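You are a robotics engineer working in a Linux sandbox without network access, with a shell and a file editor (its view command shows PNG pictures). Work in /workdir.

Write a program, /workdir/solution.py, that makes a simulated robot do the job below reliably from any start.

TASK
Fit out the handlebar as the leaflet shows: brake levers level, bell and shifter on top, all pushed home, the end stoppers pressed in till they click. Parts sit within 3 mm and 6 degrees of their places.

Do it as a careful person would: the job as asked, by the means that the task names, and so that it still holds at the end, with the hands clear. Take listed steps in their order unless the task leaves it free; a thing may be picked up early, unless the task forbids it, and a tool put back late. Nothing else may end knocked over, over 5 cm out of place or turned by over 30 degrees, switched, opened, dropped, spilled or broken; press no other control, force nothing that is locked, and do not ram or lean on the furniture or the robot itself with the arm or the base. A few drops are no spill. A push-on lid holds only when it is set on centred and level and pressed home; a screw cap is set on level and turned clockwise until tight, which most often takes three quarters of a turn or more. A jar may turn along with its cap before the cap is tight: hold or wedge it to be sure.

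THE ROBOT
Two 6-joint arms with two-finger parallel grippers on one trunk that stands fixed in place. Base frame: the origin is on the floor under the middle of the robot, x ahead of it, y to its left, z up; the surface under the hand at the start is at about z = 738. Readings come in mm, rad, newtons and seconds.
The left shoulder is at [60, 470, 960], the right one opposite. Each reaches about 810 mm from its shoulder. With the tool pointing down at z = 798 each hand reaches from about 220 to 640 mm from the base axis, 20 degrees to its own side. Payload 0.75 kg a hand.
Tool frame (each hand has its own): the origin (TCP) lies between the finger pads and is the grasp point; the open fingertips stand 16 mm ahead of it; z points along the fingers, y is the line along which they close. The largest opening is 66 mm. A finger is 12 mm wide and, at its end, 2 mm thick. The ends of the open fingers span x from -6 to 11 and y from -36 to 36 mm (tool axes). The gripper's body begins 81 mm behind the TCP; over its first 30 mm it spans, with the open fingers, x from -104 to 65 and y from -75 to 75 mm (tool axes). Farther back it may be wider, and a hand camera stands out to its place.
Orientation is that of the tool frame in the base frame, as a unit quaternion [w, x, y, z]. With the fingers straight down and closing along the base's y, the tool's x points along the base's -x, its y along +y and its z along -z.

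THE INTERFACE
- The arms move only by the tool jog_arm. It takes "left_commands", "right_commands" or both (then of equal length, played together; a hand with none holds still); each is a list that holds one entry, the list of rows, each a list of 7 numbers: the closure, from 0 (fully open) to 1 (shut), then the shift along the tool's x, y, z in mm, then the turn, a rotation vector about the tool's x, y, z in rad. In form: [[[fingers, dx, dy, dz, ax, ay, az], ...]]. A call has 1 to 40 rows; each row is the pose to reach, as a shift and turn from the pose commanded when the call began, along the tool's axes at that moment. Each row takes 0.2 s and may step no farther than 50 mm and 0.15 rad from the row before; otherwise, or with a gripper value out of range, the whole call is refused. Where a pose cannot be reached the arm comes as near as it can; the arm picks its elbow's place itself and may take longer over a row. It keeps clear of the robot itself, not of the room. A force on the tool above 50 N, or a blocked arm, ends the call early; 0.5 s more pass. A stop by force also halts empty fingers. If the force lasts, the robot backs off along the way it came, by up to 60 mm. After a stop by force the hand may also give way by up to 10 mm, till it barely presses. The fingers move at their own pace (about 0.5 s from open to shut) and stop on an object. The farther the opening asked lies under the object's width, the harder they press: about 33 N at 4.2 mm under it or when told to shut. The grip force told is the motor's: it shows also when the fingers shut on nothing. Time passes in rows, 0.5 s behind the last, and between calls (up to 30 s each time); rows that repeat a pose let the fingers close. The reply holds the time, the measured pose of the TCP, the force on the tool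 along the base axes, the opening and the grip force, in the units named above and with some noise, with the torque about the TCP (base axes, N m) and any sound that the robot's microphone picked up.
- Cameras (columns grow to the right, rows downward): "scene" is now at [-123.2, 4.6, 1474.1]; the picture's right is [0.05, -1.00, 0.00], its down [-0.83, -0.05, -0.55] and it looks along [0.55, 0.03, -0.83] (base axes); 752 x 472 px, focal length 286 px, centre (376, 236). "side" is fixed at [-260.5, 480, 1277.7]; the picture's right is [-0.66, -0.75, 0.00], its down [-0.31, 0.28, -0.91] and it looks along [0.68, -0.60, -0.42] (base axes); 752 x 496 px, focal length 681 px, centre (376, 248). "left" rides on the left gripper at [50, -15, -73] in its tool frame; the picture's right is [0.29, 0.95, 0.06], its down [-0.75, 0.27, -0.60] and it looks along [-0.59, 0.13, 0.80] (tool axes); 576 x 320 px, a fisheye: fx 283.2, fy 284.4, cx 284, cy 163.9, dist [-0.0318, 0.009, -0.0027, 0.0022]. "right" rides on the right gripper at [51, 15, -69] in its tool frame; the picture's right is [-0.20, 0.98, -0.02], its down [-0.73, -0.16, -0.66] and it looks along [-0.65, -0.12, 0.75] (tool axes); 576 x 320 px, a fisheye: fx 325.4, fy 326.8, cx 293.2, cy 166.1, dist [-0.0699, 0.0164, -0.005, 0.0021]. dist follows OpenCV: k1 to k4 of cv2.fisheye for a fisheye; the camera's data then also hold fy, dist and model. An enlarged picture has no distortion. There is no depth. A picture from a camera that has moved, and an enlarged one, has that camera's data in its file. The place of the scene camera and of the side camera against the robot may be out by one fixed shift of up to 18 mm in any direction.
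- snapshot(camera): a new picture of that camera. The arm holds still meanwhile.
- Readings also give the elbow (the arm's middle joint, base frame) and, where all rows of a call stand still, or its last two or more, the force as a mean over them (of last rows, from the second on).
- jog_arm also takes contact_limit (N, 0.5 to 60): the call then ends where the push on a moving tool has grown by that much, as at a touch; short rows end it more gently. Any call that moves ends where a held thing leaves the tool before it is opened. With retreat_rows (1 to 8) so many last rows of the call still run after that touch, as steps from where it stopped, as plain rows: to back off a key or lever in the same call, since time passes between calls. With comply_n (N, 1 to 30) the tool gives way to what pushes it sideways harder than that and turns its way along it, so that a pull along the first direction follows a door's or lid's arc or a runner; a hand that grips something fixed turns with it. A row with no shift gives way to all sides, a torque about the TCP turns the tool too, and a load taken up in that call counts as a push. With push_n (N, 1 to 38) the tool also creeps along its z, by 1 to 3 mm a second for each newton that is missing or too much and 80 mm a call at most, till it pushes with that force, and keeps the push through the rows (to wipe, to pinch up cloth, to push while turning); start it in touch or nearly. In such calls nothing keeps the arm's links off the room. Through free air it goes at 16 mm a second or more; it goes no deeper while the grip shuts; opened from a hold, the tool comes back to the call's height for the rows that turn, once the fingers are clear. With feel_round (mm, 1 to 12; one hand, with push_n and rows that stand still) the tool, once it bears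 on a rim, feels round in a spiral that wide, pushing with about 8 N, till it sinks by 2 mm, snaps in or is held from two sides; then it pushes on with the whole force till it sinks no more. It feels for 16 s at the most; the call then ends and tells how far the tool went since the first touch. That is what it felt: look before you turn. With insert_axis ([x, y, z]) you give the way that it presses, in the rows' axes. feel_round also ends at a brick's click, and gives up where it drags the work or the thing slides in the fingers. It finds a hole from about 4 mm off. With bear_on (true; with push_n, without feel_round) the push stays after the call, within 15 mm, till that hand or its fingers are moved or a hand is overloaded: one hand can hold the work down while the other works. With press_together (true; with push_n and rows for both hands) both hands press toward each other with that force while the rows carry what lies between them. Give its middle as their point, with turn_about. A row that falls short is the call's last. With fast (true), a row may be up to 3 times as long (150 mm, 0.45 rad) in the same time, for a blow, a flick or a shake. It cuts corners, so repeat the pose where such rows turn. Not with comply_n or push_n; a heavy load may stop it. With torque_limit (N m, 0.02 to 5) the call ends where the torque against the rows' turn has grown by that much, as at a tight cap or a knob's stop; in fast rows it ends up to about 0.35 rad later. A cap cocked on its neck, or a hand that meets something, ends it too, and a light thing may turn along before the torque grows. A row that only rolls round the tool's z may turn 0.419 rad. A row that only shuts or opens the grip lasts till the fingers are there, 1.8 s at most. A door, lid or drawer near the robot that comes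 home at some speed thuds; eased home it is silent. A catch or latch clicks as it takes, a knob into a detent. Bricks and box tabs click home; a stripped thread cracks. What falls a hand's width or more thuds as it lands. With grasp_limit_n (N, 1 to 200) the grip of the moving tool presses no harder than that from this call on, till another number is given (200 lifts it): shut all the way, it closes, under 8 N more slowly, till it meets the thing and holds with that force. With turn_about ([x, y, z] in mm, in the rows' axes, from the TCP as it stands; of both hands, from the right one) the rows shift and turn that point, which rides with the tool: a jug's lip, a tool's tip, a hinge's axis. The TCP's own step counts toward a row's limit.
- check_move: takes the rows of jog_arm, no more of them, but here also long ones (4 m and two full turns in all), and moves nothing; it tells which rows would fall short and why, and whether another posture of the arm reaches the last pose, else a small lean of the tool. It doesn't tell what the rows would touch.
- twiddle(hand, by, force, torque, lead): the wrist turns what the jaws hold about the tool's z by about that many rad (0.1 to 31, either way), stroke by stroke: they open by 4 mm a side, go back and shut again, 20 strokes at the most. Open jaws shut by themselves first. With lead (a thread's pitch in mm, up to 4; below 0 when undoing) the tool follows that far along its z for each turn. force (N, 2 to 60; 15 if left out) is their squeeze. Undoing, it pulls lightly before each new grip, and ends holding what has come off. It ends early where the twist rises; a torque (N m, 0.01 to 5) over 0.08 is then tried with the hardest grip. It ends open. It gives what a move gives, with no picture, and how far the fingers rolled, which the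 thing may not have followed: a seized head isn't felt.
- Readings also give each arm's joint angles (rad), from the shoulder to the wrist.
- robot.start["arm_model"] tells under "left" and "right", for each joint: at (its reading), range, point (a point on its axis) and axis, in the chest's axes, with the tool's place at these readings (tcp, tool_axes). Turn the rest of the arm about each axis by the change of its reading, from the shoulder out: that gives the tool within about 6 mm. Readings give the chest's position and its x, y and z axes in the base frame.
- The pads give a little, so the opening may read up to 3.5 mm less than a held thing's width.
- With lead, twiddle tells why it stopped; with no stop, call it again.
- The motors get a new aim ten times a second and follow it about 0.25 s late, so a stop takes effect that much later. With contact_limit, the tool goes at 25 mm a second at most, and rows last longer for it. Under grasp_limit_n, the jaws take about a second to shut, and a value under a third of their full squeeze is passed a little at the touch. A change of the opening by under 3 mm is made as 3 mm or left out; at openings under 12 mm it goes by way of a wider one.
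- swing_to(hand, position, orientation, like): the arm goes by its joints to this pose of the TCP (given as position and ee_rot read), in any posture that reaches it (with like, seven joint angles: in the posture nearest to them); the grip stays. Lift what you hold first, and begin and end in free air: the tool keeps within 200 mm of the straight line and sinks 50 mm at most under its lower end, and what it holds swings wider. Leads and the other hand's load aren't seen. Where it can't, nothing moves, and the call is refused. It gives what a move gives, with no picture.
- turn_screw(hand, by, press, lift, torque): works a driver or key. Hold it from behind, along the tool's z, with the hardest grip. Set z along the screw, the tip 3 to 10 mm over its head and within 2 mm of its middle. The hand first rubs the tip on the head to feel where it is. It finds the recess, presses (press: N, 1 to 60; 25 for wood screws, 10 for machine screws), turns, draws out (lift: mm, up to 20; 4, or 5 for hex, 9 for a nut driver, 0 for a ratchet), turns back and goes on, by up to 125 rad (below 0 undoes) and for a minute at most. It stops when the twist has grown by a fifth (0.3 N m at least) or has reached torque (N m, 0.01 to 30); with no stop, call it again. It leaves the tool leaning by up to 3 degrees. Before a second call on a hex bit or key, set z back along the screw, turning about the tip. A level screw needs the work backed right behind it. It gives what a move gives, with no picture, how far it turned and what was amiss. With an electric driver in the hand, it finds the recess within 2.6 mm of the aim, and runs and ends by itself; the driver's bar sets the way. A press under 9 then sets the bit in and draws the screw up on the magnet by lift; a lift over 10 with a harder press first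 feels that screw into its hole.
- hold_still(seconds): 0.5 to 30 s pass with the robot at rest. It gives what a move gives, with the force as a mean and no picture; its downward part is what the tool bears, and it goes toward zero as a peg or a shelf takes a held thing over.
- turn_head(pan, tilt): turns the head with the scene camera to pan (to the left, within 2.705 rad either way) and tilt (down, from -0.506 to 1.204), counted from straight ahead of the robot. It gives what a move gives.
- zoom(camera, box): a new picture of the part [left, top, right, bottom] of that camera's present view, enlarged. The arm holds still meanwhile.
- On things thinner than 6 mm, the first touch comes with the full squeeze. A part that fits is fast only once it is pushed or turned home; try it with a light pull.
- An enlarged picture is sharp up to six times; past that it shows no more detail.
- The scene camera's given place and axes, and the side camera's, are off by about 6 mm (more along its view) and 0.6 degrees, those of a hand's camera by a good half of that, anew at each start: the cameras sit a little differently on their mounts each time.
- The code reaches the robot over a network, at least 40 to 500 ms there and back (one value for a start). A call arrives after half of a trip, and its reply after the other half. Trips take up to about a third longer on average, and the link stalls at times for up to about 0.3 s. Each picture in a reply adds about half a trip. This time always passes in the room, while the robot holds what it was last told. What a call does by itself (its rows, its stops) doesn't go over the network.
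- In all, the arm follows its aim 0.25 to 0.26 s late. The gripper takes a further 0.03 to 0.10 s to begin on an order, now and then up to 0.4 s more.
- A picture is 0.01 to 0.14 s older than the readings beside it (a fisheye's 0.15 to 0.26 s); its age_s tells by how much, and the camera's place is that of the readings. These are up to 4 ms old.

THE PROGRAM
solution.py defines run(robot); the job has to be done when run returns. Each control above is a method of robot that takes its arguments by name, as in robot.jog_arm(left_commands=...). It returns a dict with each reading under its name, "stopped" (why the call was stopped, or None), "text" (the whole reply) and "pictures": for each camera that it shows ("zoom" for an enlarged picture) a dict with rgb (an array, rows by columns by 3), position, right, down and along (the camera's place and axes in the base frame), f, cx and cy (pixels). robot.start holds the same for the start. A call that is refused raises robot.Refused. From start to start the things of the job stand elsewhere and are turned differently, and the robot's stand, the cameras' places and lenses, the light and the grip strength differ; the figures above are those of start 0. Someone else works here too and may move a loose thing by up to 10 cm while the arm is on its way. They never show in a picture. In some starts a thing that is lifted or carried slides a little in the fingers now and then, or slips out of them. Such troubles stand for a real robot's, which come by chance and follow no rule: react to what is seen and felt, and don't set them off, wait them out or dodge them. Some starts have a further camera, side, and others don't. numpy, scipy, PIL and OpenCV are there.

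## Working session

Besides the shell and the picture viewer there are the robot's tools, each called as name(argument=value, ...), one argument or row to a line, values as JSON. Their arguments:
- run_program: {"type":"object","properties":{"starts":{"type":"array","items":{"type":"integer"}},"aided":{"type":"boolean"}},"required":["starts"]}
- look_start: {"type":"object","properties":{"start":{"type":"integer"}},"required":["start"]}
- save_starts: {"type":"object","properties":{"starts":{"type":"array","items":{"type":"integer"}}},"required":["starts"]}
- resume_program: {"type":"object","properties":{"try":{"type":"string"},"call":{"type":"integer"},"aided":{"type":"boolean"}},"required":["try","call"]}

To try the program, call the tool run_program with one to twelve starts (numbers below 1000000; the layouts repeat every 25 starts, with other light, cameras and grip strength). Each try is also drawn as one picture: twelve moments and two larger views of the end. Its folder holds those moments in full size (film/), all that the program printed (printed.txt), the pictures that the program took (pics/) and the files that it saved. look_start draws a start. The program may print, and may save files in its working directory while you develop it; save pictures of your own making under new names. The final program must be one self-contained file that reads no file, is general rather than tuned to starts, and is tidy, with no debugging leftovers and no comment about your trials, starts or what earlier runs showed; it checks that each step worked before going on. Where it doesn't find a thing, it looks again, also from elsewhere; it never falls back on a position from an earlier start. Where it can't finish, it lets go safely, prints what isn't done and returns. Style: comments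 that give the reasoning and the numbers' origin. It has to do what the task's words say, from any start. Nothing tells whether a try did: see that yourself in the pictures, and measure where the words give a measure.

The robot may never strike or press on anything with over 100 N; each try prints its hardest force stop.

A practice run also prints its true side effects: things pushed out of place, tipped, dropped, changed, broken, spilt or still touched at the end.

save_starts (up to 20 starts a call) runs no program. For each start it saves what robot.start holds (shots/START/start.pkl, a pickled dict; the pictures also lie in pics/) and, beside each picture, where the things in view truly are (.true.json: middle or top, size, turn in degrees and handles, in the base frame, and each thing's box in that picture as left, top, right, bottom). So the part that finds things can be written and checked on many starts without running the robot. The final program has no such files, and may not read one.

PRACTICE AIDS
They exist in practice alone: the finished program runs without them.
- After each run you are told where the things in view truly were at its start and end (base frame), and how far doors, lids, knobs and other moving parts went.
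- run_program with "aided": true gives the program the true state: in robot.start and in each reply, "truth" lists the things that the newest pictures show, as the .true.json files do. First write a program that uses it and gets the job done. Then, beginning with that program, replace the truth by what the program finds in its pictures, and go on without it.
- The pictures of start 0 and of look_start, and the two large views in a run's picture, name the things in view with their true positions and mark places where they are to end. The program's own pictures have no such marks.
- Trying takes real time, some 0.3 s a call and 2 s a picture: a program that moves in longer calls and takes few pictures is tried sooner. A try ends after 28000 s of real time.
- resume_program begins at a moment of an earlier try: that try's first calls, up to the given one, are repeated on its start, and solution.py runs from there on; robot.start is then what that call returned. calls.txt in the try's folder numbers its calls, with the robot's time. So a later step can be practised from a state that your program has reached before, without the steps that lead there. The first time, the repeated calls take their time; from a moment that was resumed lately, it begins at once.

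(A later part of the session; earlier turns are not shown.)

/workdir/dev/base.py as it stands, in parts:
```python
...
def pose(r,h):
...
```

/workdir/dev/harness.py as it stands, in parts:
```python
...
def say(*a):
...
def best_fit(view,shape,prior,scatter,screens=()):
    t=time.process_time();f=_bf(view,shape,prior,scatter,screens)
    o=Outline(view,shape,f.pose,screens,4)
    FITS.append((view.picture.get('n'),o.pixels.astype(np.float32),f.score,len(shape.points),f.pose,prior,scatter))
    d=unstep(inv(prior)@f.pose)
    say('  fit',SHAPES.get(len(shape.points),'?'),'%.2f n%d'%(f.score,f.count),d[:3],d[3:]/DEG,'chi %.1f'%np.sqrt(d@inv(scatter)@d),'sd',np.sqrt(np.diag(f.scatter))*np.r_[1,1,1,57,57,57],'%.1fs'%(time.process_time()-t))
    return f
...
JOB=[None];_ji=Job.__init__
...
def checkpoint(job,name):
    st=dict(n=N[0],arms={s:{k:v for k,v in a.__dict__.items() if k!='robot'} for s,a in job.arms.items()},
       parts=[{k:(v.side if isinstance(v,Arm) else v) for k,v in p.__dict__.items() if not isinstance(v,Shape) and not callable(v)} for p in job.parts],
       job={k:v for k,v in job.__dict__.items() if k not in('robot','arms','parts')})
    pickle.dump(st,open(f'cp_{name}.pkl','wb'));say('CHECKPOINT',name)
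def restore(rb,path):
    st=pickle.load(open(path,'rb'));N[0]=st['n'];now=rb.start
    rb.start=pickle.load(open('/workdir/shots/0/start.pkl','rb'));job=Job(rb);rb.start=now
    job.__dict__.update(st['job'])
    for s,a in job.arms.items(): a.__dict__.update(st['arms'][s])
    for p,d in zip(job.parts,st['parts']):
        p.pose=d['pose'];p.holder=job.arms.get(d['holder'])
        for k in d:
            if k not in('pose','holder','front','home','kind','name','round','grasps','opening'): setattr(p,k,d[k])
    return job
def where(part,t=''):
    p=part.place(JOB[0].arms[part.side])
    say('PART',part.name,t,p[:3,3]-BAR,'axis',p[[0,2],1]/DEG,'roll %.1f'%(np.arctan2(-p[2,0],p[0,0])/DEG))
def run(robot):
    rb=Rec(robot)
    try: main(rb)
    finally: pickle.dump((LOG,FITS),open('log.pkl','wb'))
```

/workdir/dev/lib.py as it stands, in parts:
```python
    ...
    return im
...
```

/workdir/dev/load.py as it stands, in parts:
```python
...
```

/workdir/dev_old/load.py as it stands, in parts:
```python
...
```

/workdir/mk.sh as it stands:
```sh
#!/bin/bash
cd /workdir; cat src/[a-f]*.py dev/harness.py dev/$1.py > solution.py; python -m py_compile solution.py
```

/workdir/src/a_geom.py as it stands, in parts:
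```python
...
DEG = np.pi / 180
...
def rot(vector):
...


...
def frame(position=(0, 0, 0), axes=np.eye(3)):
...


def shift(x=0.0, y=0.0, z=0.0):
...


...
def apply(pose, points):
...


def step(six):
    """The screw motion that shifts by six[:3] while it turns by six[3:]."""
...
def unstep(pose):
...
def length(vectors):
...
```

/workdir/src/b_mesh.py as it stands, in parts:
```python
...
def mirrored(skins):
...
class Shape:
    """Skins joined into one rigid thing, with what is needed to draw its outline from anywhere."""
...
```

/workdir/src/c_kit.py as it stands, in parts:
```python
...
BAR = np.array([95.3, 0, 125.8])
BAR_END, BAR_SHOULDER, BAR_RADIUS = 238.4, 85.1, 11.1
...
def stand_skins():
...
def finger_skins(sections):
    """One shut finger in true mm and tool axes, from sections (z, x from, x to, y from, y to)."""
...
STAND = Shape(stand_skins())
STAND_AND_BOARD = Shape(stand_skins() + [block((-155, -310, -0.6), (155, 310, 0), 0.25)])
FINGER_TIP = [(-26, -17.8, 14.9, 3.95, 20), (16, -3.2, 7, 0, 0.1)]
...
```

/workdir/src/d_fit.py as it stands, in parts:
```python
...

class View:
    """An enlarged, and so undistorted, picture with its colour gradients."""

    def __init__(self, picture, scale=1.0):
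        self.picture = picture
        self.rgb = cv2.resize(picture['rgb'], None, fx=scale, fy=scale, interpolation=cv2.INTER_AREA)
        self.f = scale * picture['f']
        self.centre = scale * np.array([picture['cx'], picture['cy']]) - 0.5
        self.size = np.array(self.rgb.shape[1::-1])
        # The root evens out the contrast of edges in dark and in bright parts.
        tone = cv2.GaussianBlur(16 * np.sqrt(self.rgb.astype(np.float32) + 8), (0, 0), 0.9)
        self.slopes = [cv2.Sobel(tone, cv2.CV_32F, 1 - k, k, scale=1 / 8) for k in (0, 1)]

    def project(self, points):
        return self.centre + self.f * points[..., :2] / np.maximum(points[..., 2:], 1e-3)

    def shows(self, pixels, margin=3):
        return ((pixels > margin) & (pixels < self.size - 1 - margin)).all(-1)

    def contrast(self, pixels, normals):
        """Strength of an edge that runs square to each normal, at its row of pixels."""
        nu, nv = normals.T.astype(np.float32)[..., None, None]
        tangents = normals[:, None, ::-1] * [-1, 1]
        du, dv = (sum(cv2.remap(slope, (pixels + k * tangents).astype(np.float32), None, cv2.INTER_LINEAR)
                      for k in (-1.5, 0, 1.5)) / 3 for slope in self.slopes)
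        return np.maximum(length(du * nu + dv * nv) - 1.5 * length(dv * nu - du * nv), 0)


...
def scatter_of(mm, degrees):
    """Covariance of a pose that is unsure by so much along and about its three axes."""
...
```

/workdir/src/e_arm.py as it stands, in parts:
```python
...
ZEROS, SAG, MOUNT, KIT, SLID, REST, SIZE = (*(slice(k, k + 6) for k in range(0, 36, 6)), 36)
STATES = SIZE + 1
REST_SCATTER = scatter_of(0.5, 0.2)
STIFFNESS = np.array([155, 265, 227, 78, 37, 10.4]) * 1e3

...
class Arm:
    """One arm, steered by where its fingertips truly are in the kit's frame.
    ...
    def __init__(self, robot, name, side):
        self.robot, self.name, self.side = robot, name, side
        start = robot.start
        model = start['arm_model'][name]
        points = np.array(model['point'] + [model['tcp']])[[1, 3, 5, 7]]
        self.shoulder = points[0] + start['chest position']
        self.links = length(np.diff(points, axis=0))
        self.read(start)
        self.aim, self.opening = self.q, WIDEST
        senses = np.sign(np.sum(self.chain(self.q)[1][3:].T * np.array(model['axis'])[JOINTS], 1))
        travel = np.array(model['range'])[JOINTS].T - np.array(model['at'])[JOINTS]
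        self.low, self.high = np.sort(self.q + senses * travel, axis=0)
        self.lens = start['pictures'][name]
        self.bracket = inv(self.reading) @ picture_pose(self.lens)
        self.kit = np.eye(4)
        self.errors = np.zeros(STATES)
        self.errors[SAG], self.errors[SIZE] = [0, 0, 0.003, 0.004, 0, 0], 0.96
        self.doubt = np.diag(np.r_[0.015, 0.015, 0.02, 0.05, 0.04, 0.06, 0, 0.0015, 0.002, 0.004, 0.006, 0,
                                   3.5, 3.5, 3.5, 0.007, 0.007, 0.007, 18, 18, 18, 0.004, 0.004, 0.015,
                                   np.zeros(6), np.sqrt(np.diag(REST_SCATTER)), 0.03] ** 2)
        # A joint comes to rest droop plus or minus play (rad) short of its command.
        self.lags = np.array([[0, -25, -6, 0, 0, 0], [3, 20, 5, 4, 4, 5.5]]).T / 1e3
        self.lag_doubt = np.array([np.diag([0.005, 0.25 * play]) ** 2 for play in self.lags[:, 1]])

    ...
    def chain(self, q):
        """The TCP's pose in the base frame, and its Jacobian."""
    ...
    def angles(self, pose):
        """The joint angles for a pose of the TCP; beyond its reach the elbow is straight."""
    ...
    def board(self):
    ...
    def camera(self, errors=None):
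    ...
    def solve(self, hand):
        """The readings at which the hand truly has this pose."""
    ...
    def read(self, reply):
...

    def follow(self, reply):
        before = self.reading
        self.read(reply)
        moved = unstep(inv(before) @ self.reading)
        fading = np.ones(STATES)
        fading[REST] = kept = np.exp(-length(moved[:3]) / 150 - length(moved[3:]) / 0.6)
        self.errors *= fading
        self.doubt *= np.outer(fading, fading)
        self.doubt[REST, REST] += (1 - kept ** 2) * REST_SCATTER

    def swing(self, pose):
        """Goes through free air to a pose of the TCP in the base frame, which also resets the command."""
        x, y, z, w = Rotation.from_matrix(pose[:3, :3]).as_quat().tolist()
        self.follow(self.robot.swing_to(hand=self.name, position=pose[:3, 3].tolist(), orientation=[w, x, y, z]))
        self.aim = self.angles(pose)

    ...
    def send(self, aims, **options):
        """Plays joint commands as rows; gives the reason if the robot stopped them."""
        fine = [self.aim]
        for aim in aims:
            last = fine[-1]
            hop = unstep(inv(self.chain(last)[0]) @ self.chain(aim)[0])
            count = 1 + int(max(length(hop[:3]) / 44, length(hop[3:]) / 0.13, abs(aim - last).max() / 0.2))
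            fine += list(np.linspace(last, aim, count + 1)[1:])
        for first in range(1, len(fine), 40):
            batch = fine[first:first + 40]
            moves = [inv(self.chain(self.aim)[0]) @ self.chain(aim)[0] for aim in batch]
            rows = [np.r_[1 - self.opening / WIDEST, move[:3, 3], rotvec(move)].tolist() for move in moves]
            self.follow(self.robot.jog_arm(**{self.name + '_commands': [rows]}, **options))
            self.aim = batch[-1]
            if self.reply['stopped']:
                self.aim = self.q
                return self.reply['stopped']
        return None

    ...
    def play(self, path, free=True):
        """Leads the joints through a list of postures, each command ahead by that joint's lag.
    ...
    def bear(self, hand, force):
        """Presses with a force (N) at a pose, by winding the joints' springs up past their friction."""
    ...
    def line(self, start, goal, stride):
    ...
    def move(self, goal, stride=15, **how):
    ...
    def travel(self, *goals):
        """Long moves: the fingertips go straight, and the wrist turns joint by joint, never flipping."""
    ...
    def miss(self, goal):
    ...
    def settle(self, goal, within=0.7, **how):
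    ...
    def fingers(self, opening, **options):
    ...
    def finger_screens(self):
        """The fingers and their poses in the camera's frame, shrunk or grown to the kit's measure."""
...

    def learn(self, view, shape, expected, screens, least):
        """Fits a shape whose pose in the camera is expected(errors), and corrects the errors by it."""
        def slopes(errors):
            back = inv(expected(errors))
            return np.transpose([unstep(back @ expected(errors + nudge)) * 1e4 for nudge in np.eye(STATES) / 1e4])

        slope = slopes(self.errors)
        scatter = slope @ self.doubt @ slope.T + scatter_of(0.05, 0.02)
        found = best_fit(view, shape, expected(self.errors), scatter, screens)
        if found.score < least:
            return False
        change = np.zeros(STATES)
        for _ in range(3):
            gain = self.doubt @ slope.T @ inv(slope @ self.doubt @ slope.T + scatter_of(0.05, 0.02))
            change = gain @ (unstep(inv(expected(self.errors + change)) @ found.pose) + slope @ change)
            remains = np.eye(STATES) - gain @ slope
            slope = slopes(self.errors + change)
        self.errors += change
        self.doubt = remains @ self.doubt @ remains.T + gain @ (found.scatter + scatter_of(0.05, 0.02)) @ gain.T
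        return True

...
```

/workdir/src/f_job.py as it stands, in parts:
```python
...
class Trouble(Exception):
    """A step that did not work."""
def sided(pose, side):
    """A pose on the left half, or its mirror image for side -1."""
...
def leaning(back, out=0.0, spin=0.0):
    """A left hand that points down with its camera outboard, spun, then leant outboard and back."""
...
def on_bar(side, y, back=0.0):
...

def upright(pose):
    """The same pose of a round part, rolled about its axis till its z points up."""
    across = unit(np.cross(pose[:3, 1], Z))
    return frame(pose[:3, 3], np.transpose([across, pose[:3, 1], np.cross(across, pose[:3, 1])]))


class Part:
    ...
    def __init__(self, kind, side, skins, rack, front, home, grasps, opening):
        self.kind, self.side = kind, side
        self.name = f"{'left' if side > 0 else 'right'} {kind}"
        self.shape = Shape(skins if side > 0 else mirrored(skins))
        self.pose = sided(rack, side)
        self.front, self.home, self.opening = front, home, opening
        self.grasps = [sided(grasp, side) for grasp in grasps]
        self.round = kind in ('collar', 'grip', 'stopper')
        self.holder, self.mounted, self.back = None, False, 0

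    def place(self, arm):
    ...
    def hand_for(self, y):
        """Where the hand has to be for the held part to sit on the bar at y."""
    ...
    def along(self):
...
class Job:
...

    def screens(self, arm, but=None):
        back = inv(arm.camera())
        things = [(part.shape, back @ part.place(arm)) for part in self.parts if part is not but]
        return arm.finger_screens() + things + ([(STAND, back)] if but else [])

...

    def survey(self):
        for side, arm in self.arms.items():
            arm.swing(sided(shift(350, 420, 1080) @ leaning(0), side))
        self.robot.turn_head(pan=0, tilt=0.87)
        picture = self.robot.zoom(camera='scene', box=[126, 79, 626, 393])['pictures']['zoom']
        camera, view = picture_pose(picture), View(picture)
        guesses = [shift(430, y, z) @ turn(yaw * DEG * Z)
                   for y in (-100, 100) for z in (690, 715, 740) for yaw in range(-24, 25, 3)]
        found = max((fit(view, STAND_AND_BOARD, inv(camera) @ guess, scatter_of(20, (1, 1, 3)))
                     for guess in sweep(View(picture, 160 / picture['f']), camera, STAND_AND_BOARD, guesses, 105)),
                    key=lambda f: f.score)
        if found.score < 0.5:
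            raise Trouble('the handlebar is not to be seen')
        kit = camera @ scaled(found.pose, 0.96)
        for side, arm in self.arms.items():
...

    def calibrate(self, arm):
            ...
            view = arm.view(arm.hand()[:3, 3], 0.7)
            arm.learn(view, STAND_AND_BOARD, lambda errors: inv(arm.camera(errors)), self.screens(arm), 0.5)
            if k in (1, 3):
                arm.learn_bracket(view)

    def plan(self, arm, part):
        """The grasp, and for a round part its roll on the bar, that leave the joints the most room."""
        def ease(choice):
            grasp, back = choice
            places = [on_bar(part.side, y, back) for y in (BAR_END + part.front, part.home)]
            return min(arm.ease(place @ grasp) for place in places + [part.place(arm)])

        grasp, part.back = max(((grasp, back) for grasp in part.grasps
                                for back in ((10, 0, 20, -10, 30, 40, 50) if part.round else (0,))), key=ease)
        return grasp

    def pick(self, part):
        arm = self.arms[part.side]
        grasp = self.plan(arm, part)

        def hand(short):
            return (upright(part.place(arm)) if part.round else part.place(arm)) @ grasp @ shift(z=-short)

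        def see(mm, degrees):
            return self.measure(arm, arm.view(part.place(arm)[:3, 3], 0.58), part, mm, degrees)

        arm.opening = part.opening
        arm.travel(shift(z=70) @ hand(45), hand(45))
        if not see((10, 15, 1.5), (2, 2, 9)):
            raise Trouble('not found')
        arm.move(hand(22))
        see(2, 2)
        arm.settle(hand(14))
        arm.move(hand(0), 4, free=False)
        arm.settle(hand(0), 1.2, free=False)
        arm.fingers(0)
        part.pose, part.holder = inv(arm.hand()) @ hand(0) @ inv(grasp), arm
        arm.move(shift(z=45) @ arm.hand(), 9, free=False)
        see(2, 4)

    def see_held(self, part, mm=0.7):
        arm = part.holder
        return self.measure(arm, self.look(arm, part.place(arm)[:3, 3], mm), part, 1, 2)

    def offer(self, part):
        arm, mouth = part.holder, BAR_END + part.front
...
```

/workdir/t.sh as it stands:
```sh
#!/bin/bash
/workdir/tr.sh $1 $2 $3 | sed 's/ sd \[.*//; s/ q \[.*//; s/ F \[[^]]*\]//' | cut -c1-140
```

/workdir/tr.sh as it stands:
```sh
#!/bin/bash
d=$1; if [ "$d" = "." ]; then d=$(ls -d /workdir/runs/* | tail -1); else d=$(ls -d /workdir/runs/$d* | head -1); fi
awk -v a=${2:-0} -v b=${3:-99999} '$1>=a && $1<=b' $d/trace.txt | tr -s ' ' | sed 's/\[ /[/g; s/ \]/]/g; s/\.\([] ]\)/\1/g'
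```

View /workdir/v/o.png

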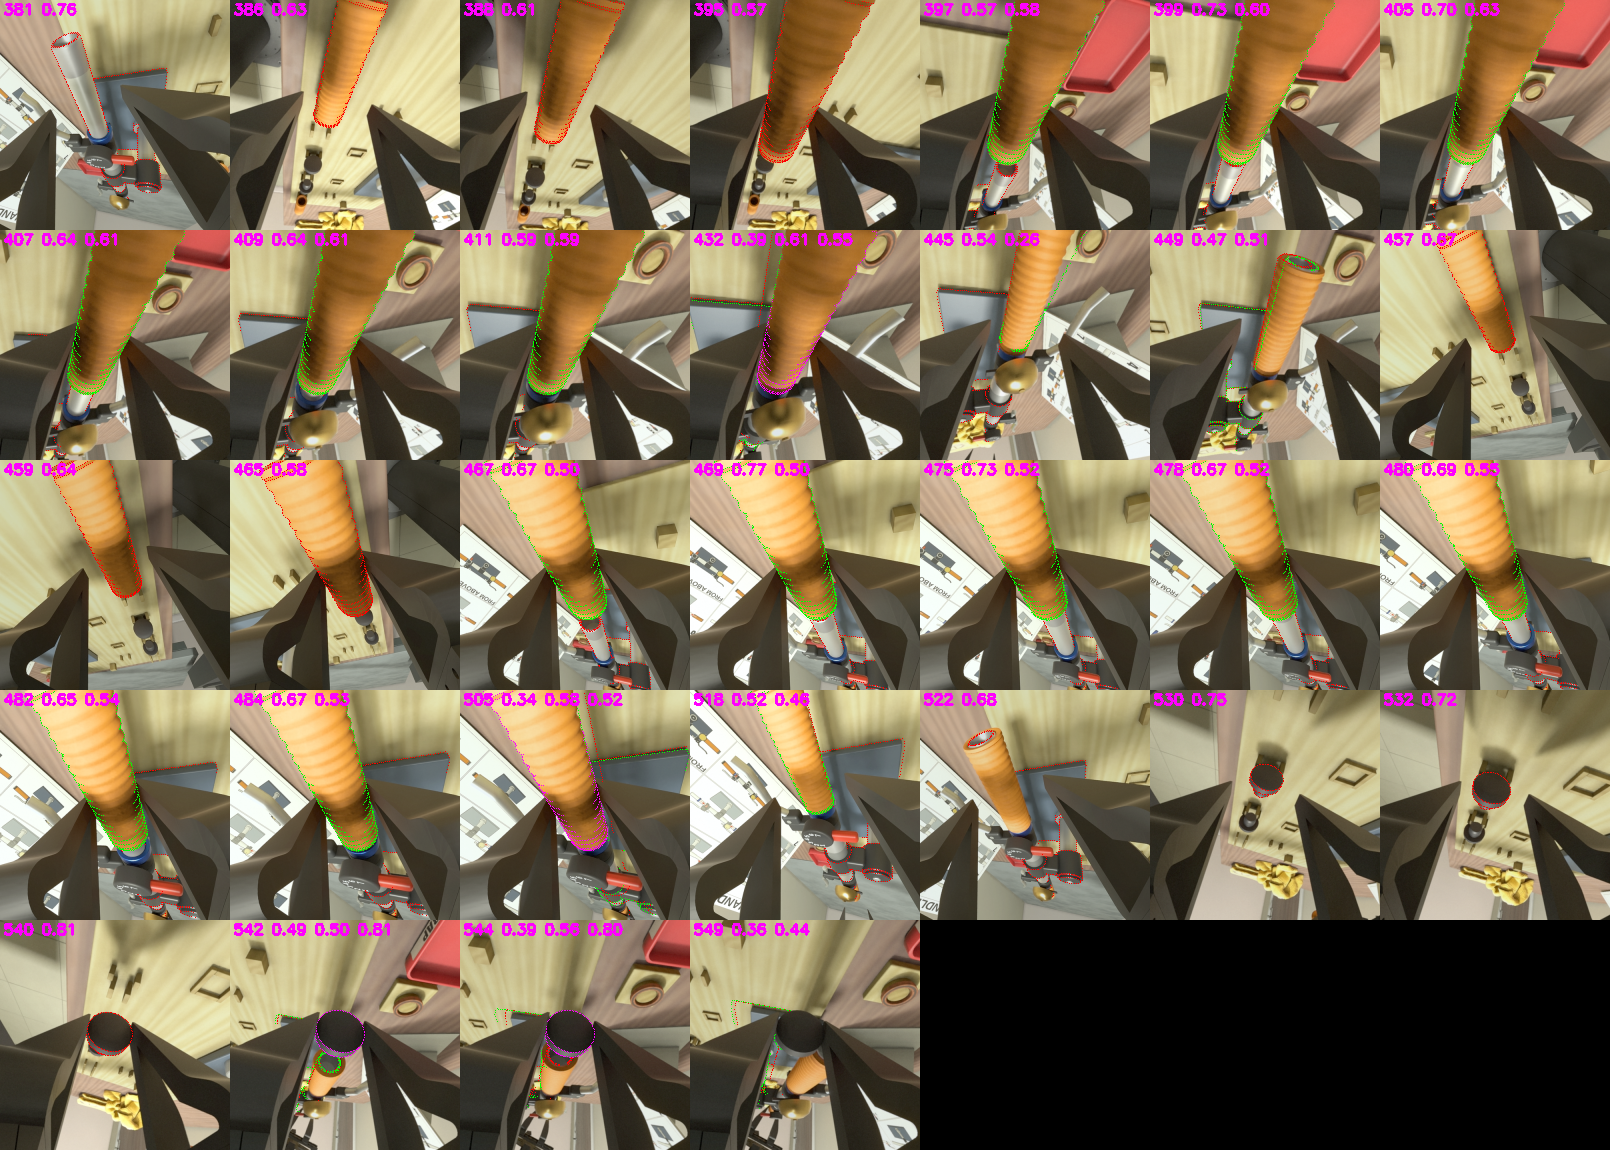

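```bash
cd /workdir && cat > /tmp/b5.py <<'E'
exec(open('/workdir/dev/lib.py').read())
class R: start=pickle.load(open('/workdir/shots/9/start.pkl','rb'))
for side,name in((1,'left'),(-1,'right')):
  A=[];b=[];At=[];bt=[]
  for cp,run in(('013_start9/cp_cal','013'),('013_start9/cp_right_shifter','014'),('014_start9/cp_right_collar_picked','015')):
    st=pickle.load(open(f'/workdir/runs/{cp}.pkl','rb'));L,F=pickle.load(open(f'/workdir/runs/{run}_start9/log.pkl','rb'))
    a=Arm(R,name,side);a.__dict__.update(st['arms'][side]);cmd=a.chain(a.aim)[0]
    for n,fn,k,r in L:
        if n>st['n'] and fn=='jog_arm' and name+'_commands' in k:
            row=np.array(k[name+'_commands'][0][-1]);cmd=cmd@frame(row[1:4],rot(row[4:]))
            a.read(r);aim=a.angles(cmd);P,J=a.chain(a.q)
            if a.q[4]<.5: continue
            G=-inv(J.T);lev=(J[:3].T + np.cross(J[3:].T, -130 * P[:3, 2]))[:, 2]
            A.append(np.c_[G[:3]*(aim-a.q),G[:3],(G[:3]*lev)[:,1:5]]);b.append(r[name+'_wrist_force'])
  A=np.concatenate(A);b=np.concatenate(b);x=np.linalg.lstsq(A,b,rcond=None)[0];res=b-A@x
  sd=np.sqrt(np.diag(inv(A.T@A)))*res.std()
  print(name,len(b)//3,x[:6]/1e3,sd[:6]/1e3,x[6:12]/1e3,x[12:],res.std(),b.std())
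E
python /tmp/b5.py; ./t.sh . 411 440 | grep "r bear"
```

```text
left 218 [144.13 111.7  179.05 -26.     7.69 -13.29] [ 6.62  4.65  6.99 19.13  6.38 11.11] [-0.81 -3.61 -0.99  0.87 -0.2   0.92] [-13.55  -7.66  -0.88 -14.  ] 3.383630510316713 9.880415744632362
right 213 [133.31 140.03 122.53 -20.24 -31.92  -3.22] [ 7.72  5.78  8.97 16.97  7.07 15.28] [ 0.01 -4.72 -0.93  0.12 -0.44  0.05] [-16.92  -6.16 -13.07 -22.97] 3.739016186053477 9.520628228602165
415 r bear [0 4 0] at [97.7 -199.1 119.6] err [-0 -0.2 -0.1] [-0 0 0.1] P [-2 4 2] w 21.1
417 r bear [0 6 0] at [97.9 -199.1 119.5] err [0.3 -0.2 -0.2] [-0.1 0.1 0.1] P [0 7 -1] w 21.1
419 r bear [0 8 0] at [98.1 -199.2 119.4] err [0.4 -0.3 -0.3] [-0.2 0 0.1] P [-0 8 -0] w 21.1
421 r bear [0 11 0] at [98.6 -199.1 119.1] err [0.9 -0.2 -0.6] [-0.2 0 0.1] P [0 12 -2] w 21.1
423 r bear [0 14 0] at [100.3 -199.5 119.1] err [2.7 -0.6 -0.6] [-0 -0.5 0] P [-3 13 3] w 21.1
425 r bear [0 17 0] at [100.9 -199.4 119.2] err [3.2 -0.5 -0.5] [-0.1 -0.6 0] P [-3 17 1] w 21.1
427 r bear [0 20 0] at [102.2 -199.7 119.5] err [4.5 -0.8 -0.1] [0.1 -0.9 -0.3] P [-5 19 3] w 21.1
429 r bear [0 23 0] at [104 -199.7 119.6] err [6.3 -0.8 -0.1] [0.2 -1.3 -0.3] P [-7 21 4] w 21.1
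431 r bear [0 26 0] at [106.3 -199.7 119.9] err [8.6 -0.7 0.3] [0.4 -1.7 -0.2] P [-9 24 5] w 21.1
434 r bear [0 20 0] at [106.3 -199.3 120.2] err [8.6 -0.4 0.5] [0.6 -1.6 -0.2] P [-9 18 5] w 21.1
436 r bear [0 12 0] at [102.1 -198.3 119] err [4.4 0.6 -0.6] [0.5 -0.7 -0.6] P [-4 11 2] w 21.1
438 r bear [0 4 0] at [101.6 -198.2 118.9] err [3.9 0.7 -0.8] [0.4 -0.6 -0.6] P [-4 3 1] w 21.1
440 r bear [0 0 0] at [101.7 -198.3 119.1] err [4 0.6 -0.5] [0.6 -0.6 -0.5] P [-3 -1 1] w 21.1
```

```bash
cd /workdir && cat > /tmp/b6.py <<'E'
exec(open('/workdir/dev/lib.py').read())
class R: start=pickle.load(open('/workdir/shots/9/start.pkl','rb'))
np.set_printoptions(precision=1)
for side,name,rng in((1,'left',(411,431)),(-1,'right',(411,431)),(-1,'right',(343,363))):
  for cp,run in(('014_start9/cp_right_collar_picked','015'),):
    st=pickle.load(open(f'/workdir/runs/{cp}.pkl','rb'));L,F=pickle.load(open(f'/workdir/runs/{run}_start9/log.pkl','rb'))
    a=Arm(R,name,side);a.__dict__.update(st['arms'][side]);cmd=a.chain(a.aim)[0]
    for n,fn,k,r in L:
        if n>st['n'] and fn=='jog_arm' and name+'_commands' in k:
            row=np.array(k[name+'_commands'][0][-1]);cmd=cmd@frame(row[1:4],rot(row[4:]))
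            a.read(r);aim=a.angles(cmd);P,J=a.chain(a.q)
            w=np.r_[r[name+'_wrist_force'],np.array(r[name+'_wrist_torque'])*1e3]
            if rng[0]<=n<=rng[1]: print(n,name[0],np.round((aim-a.q)*1e3),-J.T@w/1e3,w[:3].round(),(w[3:]/10).round())
  print(a.q/DEG)
E
python /tmp/b6.py | tr -s ' '
```

```text
412 l [-4. -8. -8. -3. -2. -5.] [-0.2 0.7 -0.2 -0.2 -0.6 -0.1] [-2. 1. 2.] [24. 21. -3.]
413 l [ -9. -6. -15. -8. -1. -4.] [-1.2 -1.4 -4.4 -0.4 -3. 0. ] [-12. 9. -0.] [20. 6. 8.]
414 l [-18. -7. -14. -14. -12. -3.] [-2.5 -1. -6.2 -0.9 -4.3 -0.1] [-18. 16. 1.] [ -3. -30. -5.]
416 l [-26. -6. -18. -17. -17. -5.] [-4. 0.4 -3.3 -1.2 -3. 0. ] [-9. 13. 3.] [22. 41. 3.]
418 l [-32. -8. -17. -23. -23. -3.] [-5.5 -0.8 -6.4 -1.7 -4.8 0. ] [-16. 21. 2.] [11. 9. 3.]
420 l [-40. -7. -21. -31. -28. -3.] [-6.5 -0.7 -6.9 -2. -5.5 -0.1] [-17. 23. 3.] [31. 43. -5.]
422 l [-48. -9. -21. -40. -35. -0.] [-8.3 -0.1 -7.2 -2.6 -6. -0.2] [-18. 28. 4.] [ 25. 46. -16.]
424 l [-59. -9. -25. -47. -33. -2.] [-10.3 1.6 -5.2 -3.2 -5.1 0. ] [-12. 28. 7.] [52. 48. 9.]
426 l [-69. -12. -23. -53. -33. -8.] [-11.8 0.3 -5. -3.7 -4.4 -0.1] [-8. 28. 4.] [50. 40. -3.]
428 l [-80. -12. -28. -58. -39. -7.] [-12.8 -1.9 -10.4 -4.1 -7.8 -0.3] [-22. 39. 2.] [ 52. 32. -17.]
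430 l [-91. -12. -31. -63. -38. -7.] [-14.1 -2.3 -10.2 -4.5 -7.5 -0.2] [-19. 40. 2.] [ 58. 31. -13.]
[-14.6 41.7 71. -21.9 62.6 84. ]
415 r [ 16. -8. -12. 8. -11. 7.] [ 3. -1.1 -4.5 0.8 -3.1 0. ] [-11. -13. 0.] [-10. 5. 1.]
417 r [ 23. -10. -9. 12. -19. 7.] [ 3.4 2.9 -0.1 1. -1.5 0. ] [-3. -8. 7.] [-43. 62. 0.]
419 r [ 29. -11. -11. 18. -23. 5.] [ 5. 1.3 -3.8 1.2 -3.5 0. ] [-12. -17. 5.] [-7. 44. 11.]
421 r [ 40. -13. -10. 23. -31. 5.] [ 6.9 -1.1 -8.2 1.7 -5.7 0. ] [-22. -27. 1.] [ 20. -23. 5.]
423 r [ 51. -12. -16. 30. -26. 6.] [ 8.8 2.4 -2. 2.4 -2.9 0.1] [ -4. -20. 7.] [-56. 64. 1.]
425 r [ 61. -14. -15. 38. -34. 4.] [10. -1.6 -8.5 2.5 -5.9 0. ] [-19. -32. 1.] [10. -8. 7.]
427 r [ 72. -14. -18. 45. -34. -2.] [12.2 0. -5.6 3. -4.8 -0.1] [ -9. -29. 4.] [-39. 69. -12.]
429 r [ 83. -16. -19. 52. -34. -1.] [13.6 -1. -6.4 3.6 -4.9 0.1] [ -9. -32. 2.] [-56. 40. -4.]
431 r [ 95. -18. -19. 56. -33. 4.] [14.2 -0.1 -5.6 4. -4.7 0.2] [ -8. -32. 4.] [-74. 36. 2.]
[ 30.6 50.4 54.2 -1. 53.3 -62.8]
344 r [ 6. -6. -12. 11. 1. -4.] [ 1.1 -0. -1.6 0.5 -1.2 0.1] [-4. -6. 1.] [-23. 21. 13.]
345 r [ 11. -10. -8. 9. -2. -2.] [ 0.3 -1.7 -4. 0.5 -2.1 -0.1] [-11. -8. -2.] [ 17. -23. -15.]
346 r [ 22. -6. -15. 14. -4. 5.] [ 3.2 -1.1 -5.2 1.3 -3. 0.1] [-14. -17. 0.] [-3. -9. 4.]
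348 r [ 29. -9. -10. 21. -11. 1.] [ 4.3 -0.8 -4.8 1.4 -2.8 0. ] [-12. -18. 1.] [1. 2. 2.]
350 r [ 34. -10. -11. 30. -10. -1.] [ 4.8 -0.3 -3.5 1.6 -2.1 0.2] [ -7. -16. 2.] [-36. 19. 29.]
352 r [ 45. -11. -10. 32. -15. 8.] [ 5.7 0.1 -4.7 2. -3.1 0.3] [-12. -21. 3.] [-47. 17. 29.]
354 r [ 55. -12. -12. 37. -15. 4.] [ 9.2 0.9 -2. 2.4 -1. 0.2] [ -1. -20. 4.] [-57. 24. 18.]
356 r [ 66. -11. -16. 40. -13. 3.] [ 9.8 -0. -5.4 2.8 -2.9 0.2] [-11. -28. 3.] [-39. 4. 8.]
358 r [ 76. -13. -16. 41. -16. 3.] [11.8 0.7 -4.1 2.9 -2.2 0.1] [ -6. -28. 4.] [-34. 42. 23.]
360 r [ 87. -11. -21. 45. -14. 4.] [11.5 -1.2 -8.1 3.6 -4.1 0.2] [-17. -36. 2.] [-38. -19. 0.]
362 r [ 97. -13. -21. 48. -15. 1.] [14.9 0.8 -3.7 3.4 -1.7 0. ] [ -2. -32. 4.] [-32. 39. 19.]
[ 30.6 50.4 54.2 -1. 53.3 -62.8]
```

```bash
cd /workdir && python - <<'E'
import pickle
L,F=pickle.load(open('runs/013_start9/log.pkl','rb'))
for n,fn,k,r in L:
    if n in(145,172,189) and r.get('truth'):
        for t in r['truth']:
            if t['name'] in('bicycle bell','handlebar stand') or (n==189 and 'lever' in t['name']): print(n,{k:v for k,v in t.items() if k not in('box','boxes')})
E
```

```text
145 {'name': 'bicycle bell', 'centre': [401.0, 87.0, 790.0], 'size': [53.0, 64.0, 44.0], 'yaw': 4.0, 'tilt': 90, 'foot_top_z': [758.0, 822.0]}
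145 {'name': 'handlebar stand', 'centre': [528.0, 26.0, 833.0], 'size': [237.0, 128.0, 150.0], 'yaw': -86.0, 'tilt': 0, 'foot_top_z': [758.0, 908.0]}
172 {'name': 'bicycle bell', 'centre': [536.0, 142.0, 893.0], 'size': [53.0, 64.0, 44.0], 'yaw': 3.0, 'tilt': 91, 'foot_top_z': [860.0, 925.0]}
172 {'name': 'handlebar stand', 'centre': [528.0, 27.0, 833.0], 'size': [237.0, 128.0, 150.0], 'yaw': -86.0, 'tilt': 0, 'foot_top_z': [758.0, 908.0]}
189 {'name': 'brake lever', 'centre': [567.0, 159.0, 881.0], 'size': [86.0, 31.0, 133.0], 'yaw': 4.0, 'tilt': 90, 'foot_top_z': [866.0, 897.0]}
189 {'name': 'bicycle bell', 'centre': [537.0, 138.0, 893.0], 'size': [53.0, 64.0, 44.0], 'yaw': 4.0, 'tilt': 90, 'foot_top_z': [859.0, 927.0]}
189 {'name': 'brake lever', 'centre': [585.0, -99.0, 883.0], 'size': [86.0, 31.0, 133.0], 'yaw': 4.0, 'tilt': 90, 'foot_top_z': [866.0, 900.0]}
189 {'name': 'handlebar stand', 'centre': [529.0, 27.0, 833.0], 'size': [237.0, 128.0, 150.0], 'yaw': -86.0, 'tilt': 0, 'foot_top_z': [758.0, 908.0]}
```

```bash
cd /workdir && python - <<'E'
p='/workdir/src/e_arm.py';s=open(p).read()
s=s.replace("[155, 265, 227, 78, 37, 10.4]","[155, 265, 227, 72, 80, 15]")
old=s[s.index("    def learn(self"):]
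new='''    def learn(self, view, shape, expected, screens=(), slides=(0,)):
        """Fits a shape whose pose in the camera is expected(errors), and corrects the errors by it.

        slides are ever larger guesses (mm) at how far the stand has slid, tried till one fits well.
        """
        def slopes(errors):
            back = inv(expected(errors))
            return np.transpose([unstep(back @ expected(errors + nudge)) * 1e4 for nudge in np.eye(STATES) / 1e4])

        slope, floor, best = slopes(self.errors), scatter_of(0.05, 0.02), POOR_FIT
        for mm in slides:
            widened = self.doubt.copy()
            widened[SLID, SLID] += scatter_of((mm, mm, 0), (0, 0, mm / 4))
            trial = best_fit(view, shape, expected(self.errors), slope @ widened @ slope.T + floor, screens)
            if trial.score > best:
                found, doubt, best = trial, widened, trial.score + 0.04
            if best > GOOD_FIT:
                break
        if best == POOR_FIT:
            return False
        change = np.zeros(STATES)
        for _ in range(3):
            gain = doubt @ slope.T @ inv(slope @ doubt @ slope.T + floor)
            change = gain @ (unstep(inv(expected(self.errors + change)) @ found.pose) + slope @ change)
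            remains = np.eye(STATES) - gain @ slope
            slope = slopes(self.errors + change)
        self.errors += change
        self.doubt = remains @ doubt @ remains.T + gain @ (found.scatter + floor) @ gain.T
        return True

    def learn_place(self, view, shape, screens, slides=(0,)):
        return self.learn(view, shape, lambda errors: inv(self.camera(errors)), screens, slides)

    def learn_bracket(self, view):
        """The open fingers in the picture tell how the camera truly sits on the hand."""
        tip = [skin[1:] + self.width / 2 * Y for skin in finger_skins(FINGER_TIP)]
        return self.learn(view, Shape(tip + mirrored(tip)), lambda errors: inv(self.bracket @ step(errors[MOUNT])))
'''
s=s.replace(old,new)
s=s.replace('''        self.read(start)
''','''        self.heard = []
        self.read(start)
''')
s=s.replace('''    def follow(self, reply):''','''    def ask(self, control, **arguments):
        reply = getattr(self.robot, control)(**arguments)
        self.heard += [line for line in reply['text'].splitlines() if line.startswith('heard')]
        return reply

    def follow(self, reply):''')
s=s.replace("self.robot.swing_to(hand","self.ask('swing_to', hand").replace("self.robot.jog_arm(**","self.ask('jog_arm', **").replace("self.robot.zoom(camera","self.ask('zoom', camera")
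open(p,'w').write(s)
p='/workdir/src/d_fit.py';s=open(p).read()
s=s.replace('''class View:''','''GOOD_FIT, POOR_FIT = 0.66, 0.38


class View:''',1)
open(p,'w').write(s)

p='/workdir/src/f_job.py';s=open(p).read()
s=s.replace("""        self.shape = Shape(skins if side > 0 else mirrored(skins))
""","""        self.skins = skins if side > 0 else mirrored(skins)
        self.shape = Shape(self.skins)
""")
s=s.replace("""        self.holder, self.mounted, self.back = None, False, 0
""","""        self.latches = kind not in ('collar', 'grip')
        self.holder, self.mounted, self.back = None, False, 0
""")
s=s.replace('''def upright(pose):''','''def roll(pose):
    """By how many degrees a pose is rolled back about the bar."""
    return np.arctan2(pose[2, 0], pose[0, 0]) / DEG


def upright(pose):''')
old=s[s.index("    def screens(self"):s.index("    def survey(self")]
new='''        self.stand = STAND

    def screens(self, arm, but=None):
        back = inv(arm.camera())
        things = [(part.shape, back @ part.place(arm)) for part in self.parts if part is not but and not part.mounted]
        return arm.finger_screens() + things + ([(self.stand, back)] if but else [])

    def look(self, arm, target, mm=0.7):
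        """Takes a picture and finds in it the stand, which may have slid by about mm."""
        view = arm.view(target, 0.58)
        if not arm.learn_place(view, self.stand, self.screens(arm), (mm, 8)):
            raise Trouble('the handlebar is not to be seen')
        return view

    def measure(self, arm, view, part, mm, degrees, prior=None):
        back, place = inv(arm.camera()), part.place(arm)
        scatter = scatter_of(mm, np.ones(3) * degrees * [1, 0.01 if part.round else 1, 1])
        found = best_fit(view, part.shape, back @ (place if prior is None else prior), scatter,
                         self.screens(arm, part))
        if found.score > POOR_FIT:
            part.pose = part.pose @ inv(back @ place) @ found.pose
        return found.score > POOR_FIT

'''
s=s.replace("\n"+old,new)
s=s.replace("arm.learn(view, STAND_AND_BOARD, lambda errors: inv(arm.camera(errors)), self.screens(arm), 0.5)","arm.learn_place(view, STAND_AND_BOARD, self.screens(arm))")
s=s[:s.index("    def plan(self")]+'''    def plan(self, arm, part):
        """The grasp, and for a round part its roll on the bar, that leave the joints the most room."""
        def ease(choice):
            grasp, back = choice
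            places = [on_bar(part.side, y, back) for y in np.linspace(BAR_END + part.front + 20, part.home, 4)]
            return min(arm.ease(place @ grasp) for place in places + [part.place(arm)])

        backs = (0, 10, 20, -10, 30, 40, 50) if part.round and part.name != 'left collar' else (0,)
        grasp, part.back = max(((grasp, back) for grasp in part.grasps for back in backs), key=ease)
        return grasp

    def park(self, arm):
        here = arm.hand()
        arm.travel(shift(z=max(0, 190 - here[2, 3])) @ here, sided(shift(-30, 260, 200) @ leaning(5), arm.side))

    def pick(self, part):
        arm = self.arms[part.side]
        grasp = self.plan(arm, part)

        def hand(short):
            return (upright(part.place(arm)) if part.round else part.place(arm)) @ grasp @ shift(z=-short)

        def see(mm, degrees):
            if not self.measure(arm, arm.view(part.place(arm)[:3, 3], 0.58), part, mm, degrees):
                raise Trouble('not seen')

        arm.opening = part.opening
        arm.travel(shift(z=70) @ hand(45), hand(45))
        see((10, 15, 1.5), (2, 2, 9))
        arm.move(hand(16), 8)
        see(2, 2)
        arm.settle(hand(15), 2)
        arm.move(hand(0), 4, free=False)
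        if arm.miss(hand(0)) > 1.3:
            arm.move(hand(0), free=False)
        arm.fingers(0)
        part.pose, part.holder = inv(arm.hand()) @ hand(0) @ inv(grasp), arm
        arm.move(shift(z=45) @ arm.hand(), 9, free=False)
        see(2, 4)

    def see_held(self, part, slid=0.7, threaded=False):
        arm = part.holder
        if arm.width < 20:
            raise Trouble('it slipped out')
        view = self.look(arm, part.place(arm)[:3, 3], slid)
        if threaded:
            seen = self.measure(arm, view, part, (0.4, 2, 0.4), (1.5, 3, 1.5),
                                on_bar(part.side, part.along(), roll(part.place(arm))))
        else:
            seen = self.measure(arm, view, part, 1.5, 3)
        if not seen:
            raise Trouble('it is not seen in the hand')

    def offer(self, part):
        arm, mouth = part.holder, BAR_END + part.front
        here = arm.hand()
        arm.travel(shift(z=140 - here[2, 3]) @ here, shift(-90, 0, 15) @ part.hand_for(mouth + 45),
                   part.hand_for(mouth + 30))
        self.see_held(part, 3)
        arm.move(part.hand_for(mouth + 10), 4)
        self.see_held(part)
        arm.move(part.hand_for(mouth + 3), 2)
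        arm.settle(part.hand_for(mouth + 3), 1.2)

    def wiggle(self, part, radius):
        """Circles the part about the bar's axis while it bears lightly on whatever stops it."""
        arm, ahead = part.holder, part.hand_for(part.along() - 6)
        turns = np.arange(1, 25) / 8
        offsets = [rot(2 * np.pi * t * Y) @ (radius * min(t / 1.5, 1, 2 * (3 - t)) * X) for t in turns]
        arm.play([arm.solve(frame(offset) @ ahead) for offset in offsets], free=False)

    def slide(self, part, y, stride):
        for radius in (0, 1.3, 2, 3):
            if radius:
                self.wiggle(part, radius)
            part.holder.move(part.hand_for(y), stride, free=False)
            if part.along() < y + 3.5:
                return
            self.see_held(part)
        raise Trouble('it sticks')

    def thread(self, part):
        y = BAR_END + part.front - 8
        self.slide(part, y, 1.5)
        for advance in (12, 30, 40, 40, 40):
            if y > part.home + 10:
                y = max(y - advance, part.home + 5)
                self.slide(part, y, 4)
                self.see_held(part, threaded=True)

    def hold_bar(self, arm):
        hand = max((on_bar(arm.side, 200, back) @ sided(leaning(0, 10), arm.side) for back in (10, 20, 0, 30, 40)),
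                   key=arm.ease)
        arm.opening = 50
        arm.travel(hand @ shift(z=-75), hand @ shift(z=-30))
        self.look(arm, BAR + arm.side * 150 * Y, 3)
        arm.move(hand @ shift(z=7), 6)
        arm.settle(hand @ shift(z=7), 1.5)
        arm.fingers(0)

    def push_home(self, part):
        arm, helper, inward = part.holder, self.arms[-part.side], -part.side * Y
        if not part.latches:
            for newtons in (3, 5, 0):
                arm.bear(part.hand_for(part.along()), newtons * inward)
            return
        hold = helper.hand()
        for newtons in (2, 4, 6, 8, 10, 12, 15, 18, 21, 24, 27, 30, 33):
            if newtons > 6:
                helper.bear(hold, -(newtons - 4) * inward)
            arm.bear(part.hand_for(part.along()), newtons * inward)
            if not part.round:
                self.see_held(part, threaded=True)
            if arm.heard + helper.heard:
                break
        for newtons in range(newtons // 8 * 8, -1, -8):
            arm.bear(arm.hand(), newtons * inward)
            helper.bear(helper.hand(), -max(newtons - 4, 0) * inward)

    def let_go(self, arm, opening):
        arm.fingers(opening)
        arm.move(arm.hand() @ shift(z=-45), 9, free=False)

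    def mount(self, part):
        arm, helper = self.arms[part.side], self.arms[-part.side]
        if part.latches:
            self.hold_bar(helper)
        self.pick(part)
        self.offer(part)
        arm.heard, helper.heard = [], []
        self.thread(part)
        self.push_home(part)
        place = on_bar(part.side, part.home, roll(part.place(arm)))
        part.pose, part.holder = inv(arm.board()) @ place, None
        self.let_go(arm, part.opening)
        if part.latches:
            self.let_go(helper, 50)
            self.park(helper)
        self.measure(arm, self.look(arm, place[:3, 3], 2), part, (0.4, 2, 0.4), (1, 3, 1), place)
        part.pose, part.mounted = part.place(arm), True
        self.rebuild()
        self.park(arm)

    def rebuild(self):
        self.stand = Shape(stand_skins() + [apply(shift(z=-0.3) @ on_bar(part.side, part.home, roll(part.pose)), skin)
                                            for part in self.parts if part.mounted for skin in part.skins])
'''
s=s.replace("""                arm.learn_bracket(view)
""","""                arm.learn_bracket(view)
        self.park(arm)
""")
open(p,'w').write(s)

p='/workdir/dev/harness.py';s=open(p).read()
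s=s.replace("SHAPES.get(len(shape.points),'?')","SHAPES.get(len(shape.points),'stand' if len(shape.points)>1500 else '?')")
s=s.replace("    return job\n","    job.rebuild()\n    return job\n").replace("('robot','arms','parts')","('robot','arms','parts','stand')").replace("'grasps','opening')","'grasps','opening','skins')")
s=s.replace("def run(robot):","""_me=Job.measure
def _measure(self,arm,view,part,*a,**k):
    r=_me(self,arm,view,part,*a,**k);where(part,truly(part,arm));return r
Job.measure=_measure
def truly(part,arm):
    tr=JOB[0].robot.truth
    if not tr: return ''
    c=apply(arm.kit@step(arm.errors[KIT]),arm.errors[SIZE]*apply(inv(arm.board())@part.place(arm),part.shape.middle))
    t=[t for t in tr if t['name'].endswith(part.kind)]
    if not t: return ''
    t=min(t,key=lambda t:length(np.array(t['centre'])-c));h=np.diff(t['foot_top_z'])[0]
    return '(true %s%s)'%(np.array(t['centre']).astype(int),'' if part.round else ' |roll| %.1f'%((h-t['size'][1]-abs(t['tilt']-90)*DEG*t['size'][2])/t['size'][0]/DEG))
def run(robot):""")
open(p,'w').write(s)
E
cat > dev/t5.py <<'E'
def main(rb):
    job=Job(rb);job.survey()
    for a in job.arms.values():
        job.calibrate(a)
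    checkpoint(job,'cal')
    try:
        for p in job.parts:
            job.mount(p);checkpoint(job,p.name.replace(' ','_'))
    except Trouble as t: print(N[0],p.name,t);say('TROUBLE',p.name,t)
E
./mk.sh t5
```

```text
(no output)
```

run_program(
  starts=[9,18],
  aided=true,
)

```text
start 9: the program ran to its end; ended at 691 s after 378 calls; force stops 0; side effects: bar plug left is still touched; bar grip right is still touched; picture: runs/016_start9/film.png
truly, at the start (base frame, mm): grip collar middle [327.0, 131.0, 784.0], turned 4.0 degrees; handlebar grip middle [320.0, 234.0, 784.0], turned -176.0 degrees; grip collar middle [343.0, -105.0, 784.0], turned 4.0 degrees; handlebar grip middle [350.0, -209.0, 784.0], turned -176.0 degrees; brake lever middle [431.0, 219.0, 788.0], turned 8.0 degrees; bicycle bell middle [400.0, 86.0, 790.0], turned 4.0 degrees; bar end stopper middle [332.0, 57.0, 784.0], turned 4.0 degrees; brake lever middle [458.0, -178.0, 788.0], turned 0.0 degrees; thumb shifter middle [402.0, -52.0, 785.0], turned 4.0 degrees; bar end stopper middle [338.0, -32.0, 784.0], turned 4.0 degrees; handlebar board middle [453.0, 21.0, 762.0], turned -86.0 degrees; handlebar stand middle [527.0, 26.0, 833.0], turned -86.0 degrees
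truly, at the end (base frame, mm): grip collar middle [539.0, 150.0, 881.0], turned 4.0 degrees; handlebar grip middle [535.0, 208.0, 881.0], turned -176.0 degrees; grip collar middle [557.0, -95.0, 881.0], turned 4.0 degrees; handlebar grip middle [561.0, -153.0, 881.0], turned -176.0 degrees; brake lever middle [567.0, 158.0, 882.0], turned 4.0 degrees; bicycle bell middle [536.0, 137.0, 893.0], turned 4.0 degrees; bar end stopper middle [529.0, 286.0, 880.0], turned 4.0 degrees; brake lever middle [585.0, -99.0, 882.0], turned 4.0 degrees; thumb shifter middle [545.0, -83.0, 888.0], turned 4.0 degrees; bar end stopper middle [339.0, -32.0, 784.0], turned 4.0 degrees; rusty bearing middle [673.0, 242.0, 770.0], turned 94.0 degrees; scrap tray middle [681.0, 347.0, 759.0], turned -86.0 degrees; handlebar stand middle [528.0, 26.0, 833.0], turned -86.0 degrees; handlebar board middle [454.0, 21.0, 762.0], turned -86.0 degrees; handlebar leaflet middle [819.0, -39.0, 875.0], turned -69.0 degrees; yellow cycling jersey middle [586.0, -475.0, 781.0], its own corners (two of the hem, then the upper outer ends) [[615.0, -533.0, 748.0], [565.0, -486.0, 748.0], [590.0, -369.0, 748.0], [624.0, -448.0, 747.0]], the middle of its top edge [607.0, -458.0, 823.0], 17% lying open
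378 left stopper the handlebar is not to be seen

start 18: the program ran to its end; ended at 377 s after 180 calls; force stops 0; side effects: bar stand is still touched; bar bell is still touched; picture: runs/016_start18/film.png
truly, at the start (base frame, mm): grip collar middle [336.0, 216.0, 778.0], turned 12.0 degrees; handlebar grip middle [315.0, 314.0, 778.0], turned -168.0 degrees; grip collar middle [385.0, -6.0, 778.0], turned 12.0 degrees; handlebar grip middle [406.0, -104.0, 778.0], turned -168.0 degrees; brake lever middle [423.0, 315.0, 783.0], turned 17.0 degrees; bicycle bell middle [412.0, 184.0, 785.0], turned 12.0 degrees; bar end stopper middle [352.0, 147.0, 778.0], turned 12.0 degrees; brake lever middle [505.0, -60.0, 783.0], turned 8.0 degrees; thumb shifter middle [448.0, 34.0, 780.0], turned -1.0 degrees; bar end stopper middle [370.0, 63.0, 778.0], turned 12.0 degrees; handlebar board middle [472.0, 129.0, 757.0], turned -78.0 degrees; handlebar stand middle [542.0, 144.0, 826.0], turned -78.0 degrees
truly, at the end (base frame, mm): grip collar middle [337.0, 216.0, 778.0], turned 12.0 degrees; handlebar grip middle [316.0, 313.0, 778.0], turned -168.0 degrees; grip collar middle [386.0, -7.0, 778.0], turned 12.0 degrees; handlebar grip middle [407.0, -104.0, 778.0], turned -168.0 degrees; brake lever middle [561.0, 275.0, 872.0], turned 12.0 degrees; bicycle bell middle [540.0, 252.0, 884.0], turned 12.0 degrees; bar end stopper middle [352.0, 147.0, 778.0], turned 12.0 degrees; brake lever middle [614.0, 33.0, 872.0], turned 12.0 degrees; thumb shifter middle [449.0, 34.0, 780.0], turned -1.0 degrees; bar end stopper middle [371.0, 63.0, 778.0], turned 12.0 degrees; handlebar stand middle [542.0, 144.0, 826.0], turned -78.0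 degrees; handlebar board middle [473.0, 129.0, 757.0], turned -78.0 degrees; rusty bearing middle [658.0, 379.0, 766.0], turned 102.0 degrees; handlebar leaflet middle [785.0, 128.0, 871.0], turned -91.0 degrees; scrap tray middle [699.0, 491.0, 755.0], turned -93.0 degrees; yellow cycling jersey middle [675.0, -342.0, 777.0], its own corners (two of the hem, then the upper outer ends) [[712.0, -395.0, 744.0], [656.0, -356.0, 744.0], [664.0, -236.0, 744.0], [709.0, -310.0, 743.0]], the middle of its top edge [693.0, -322.0, 819.0], 17% lying open
180 left bell it is not seen in the hand
```

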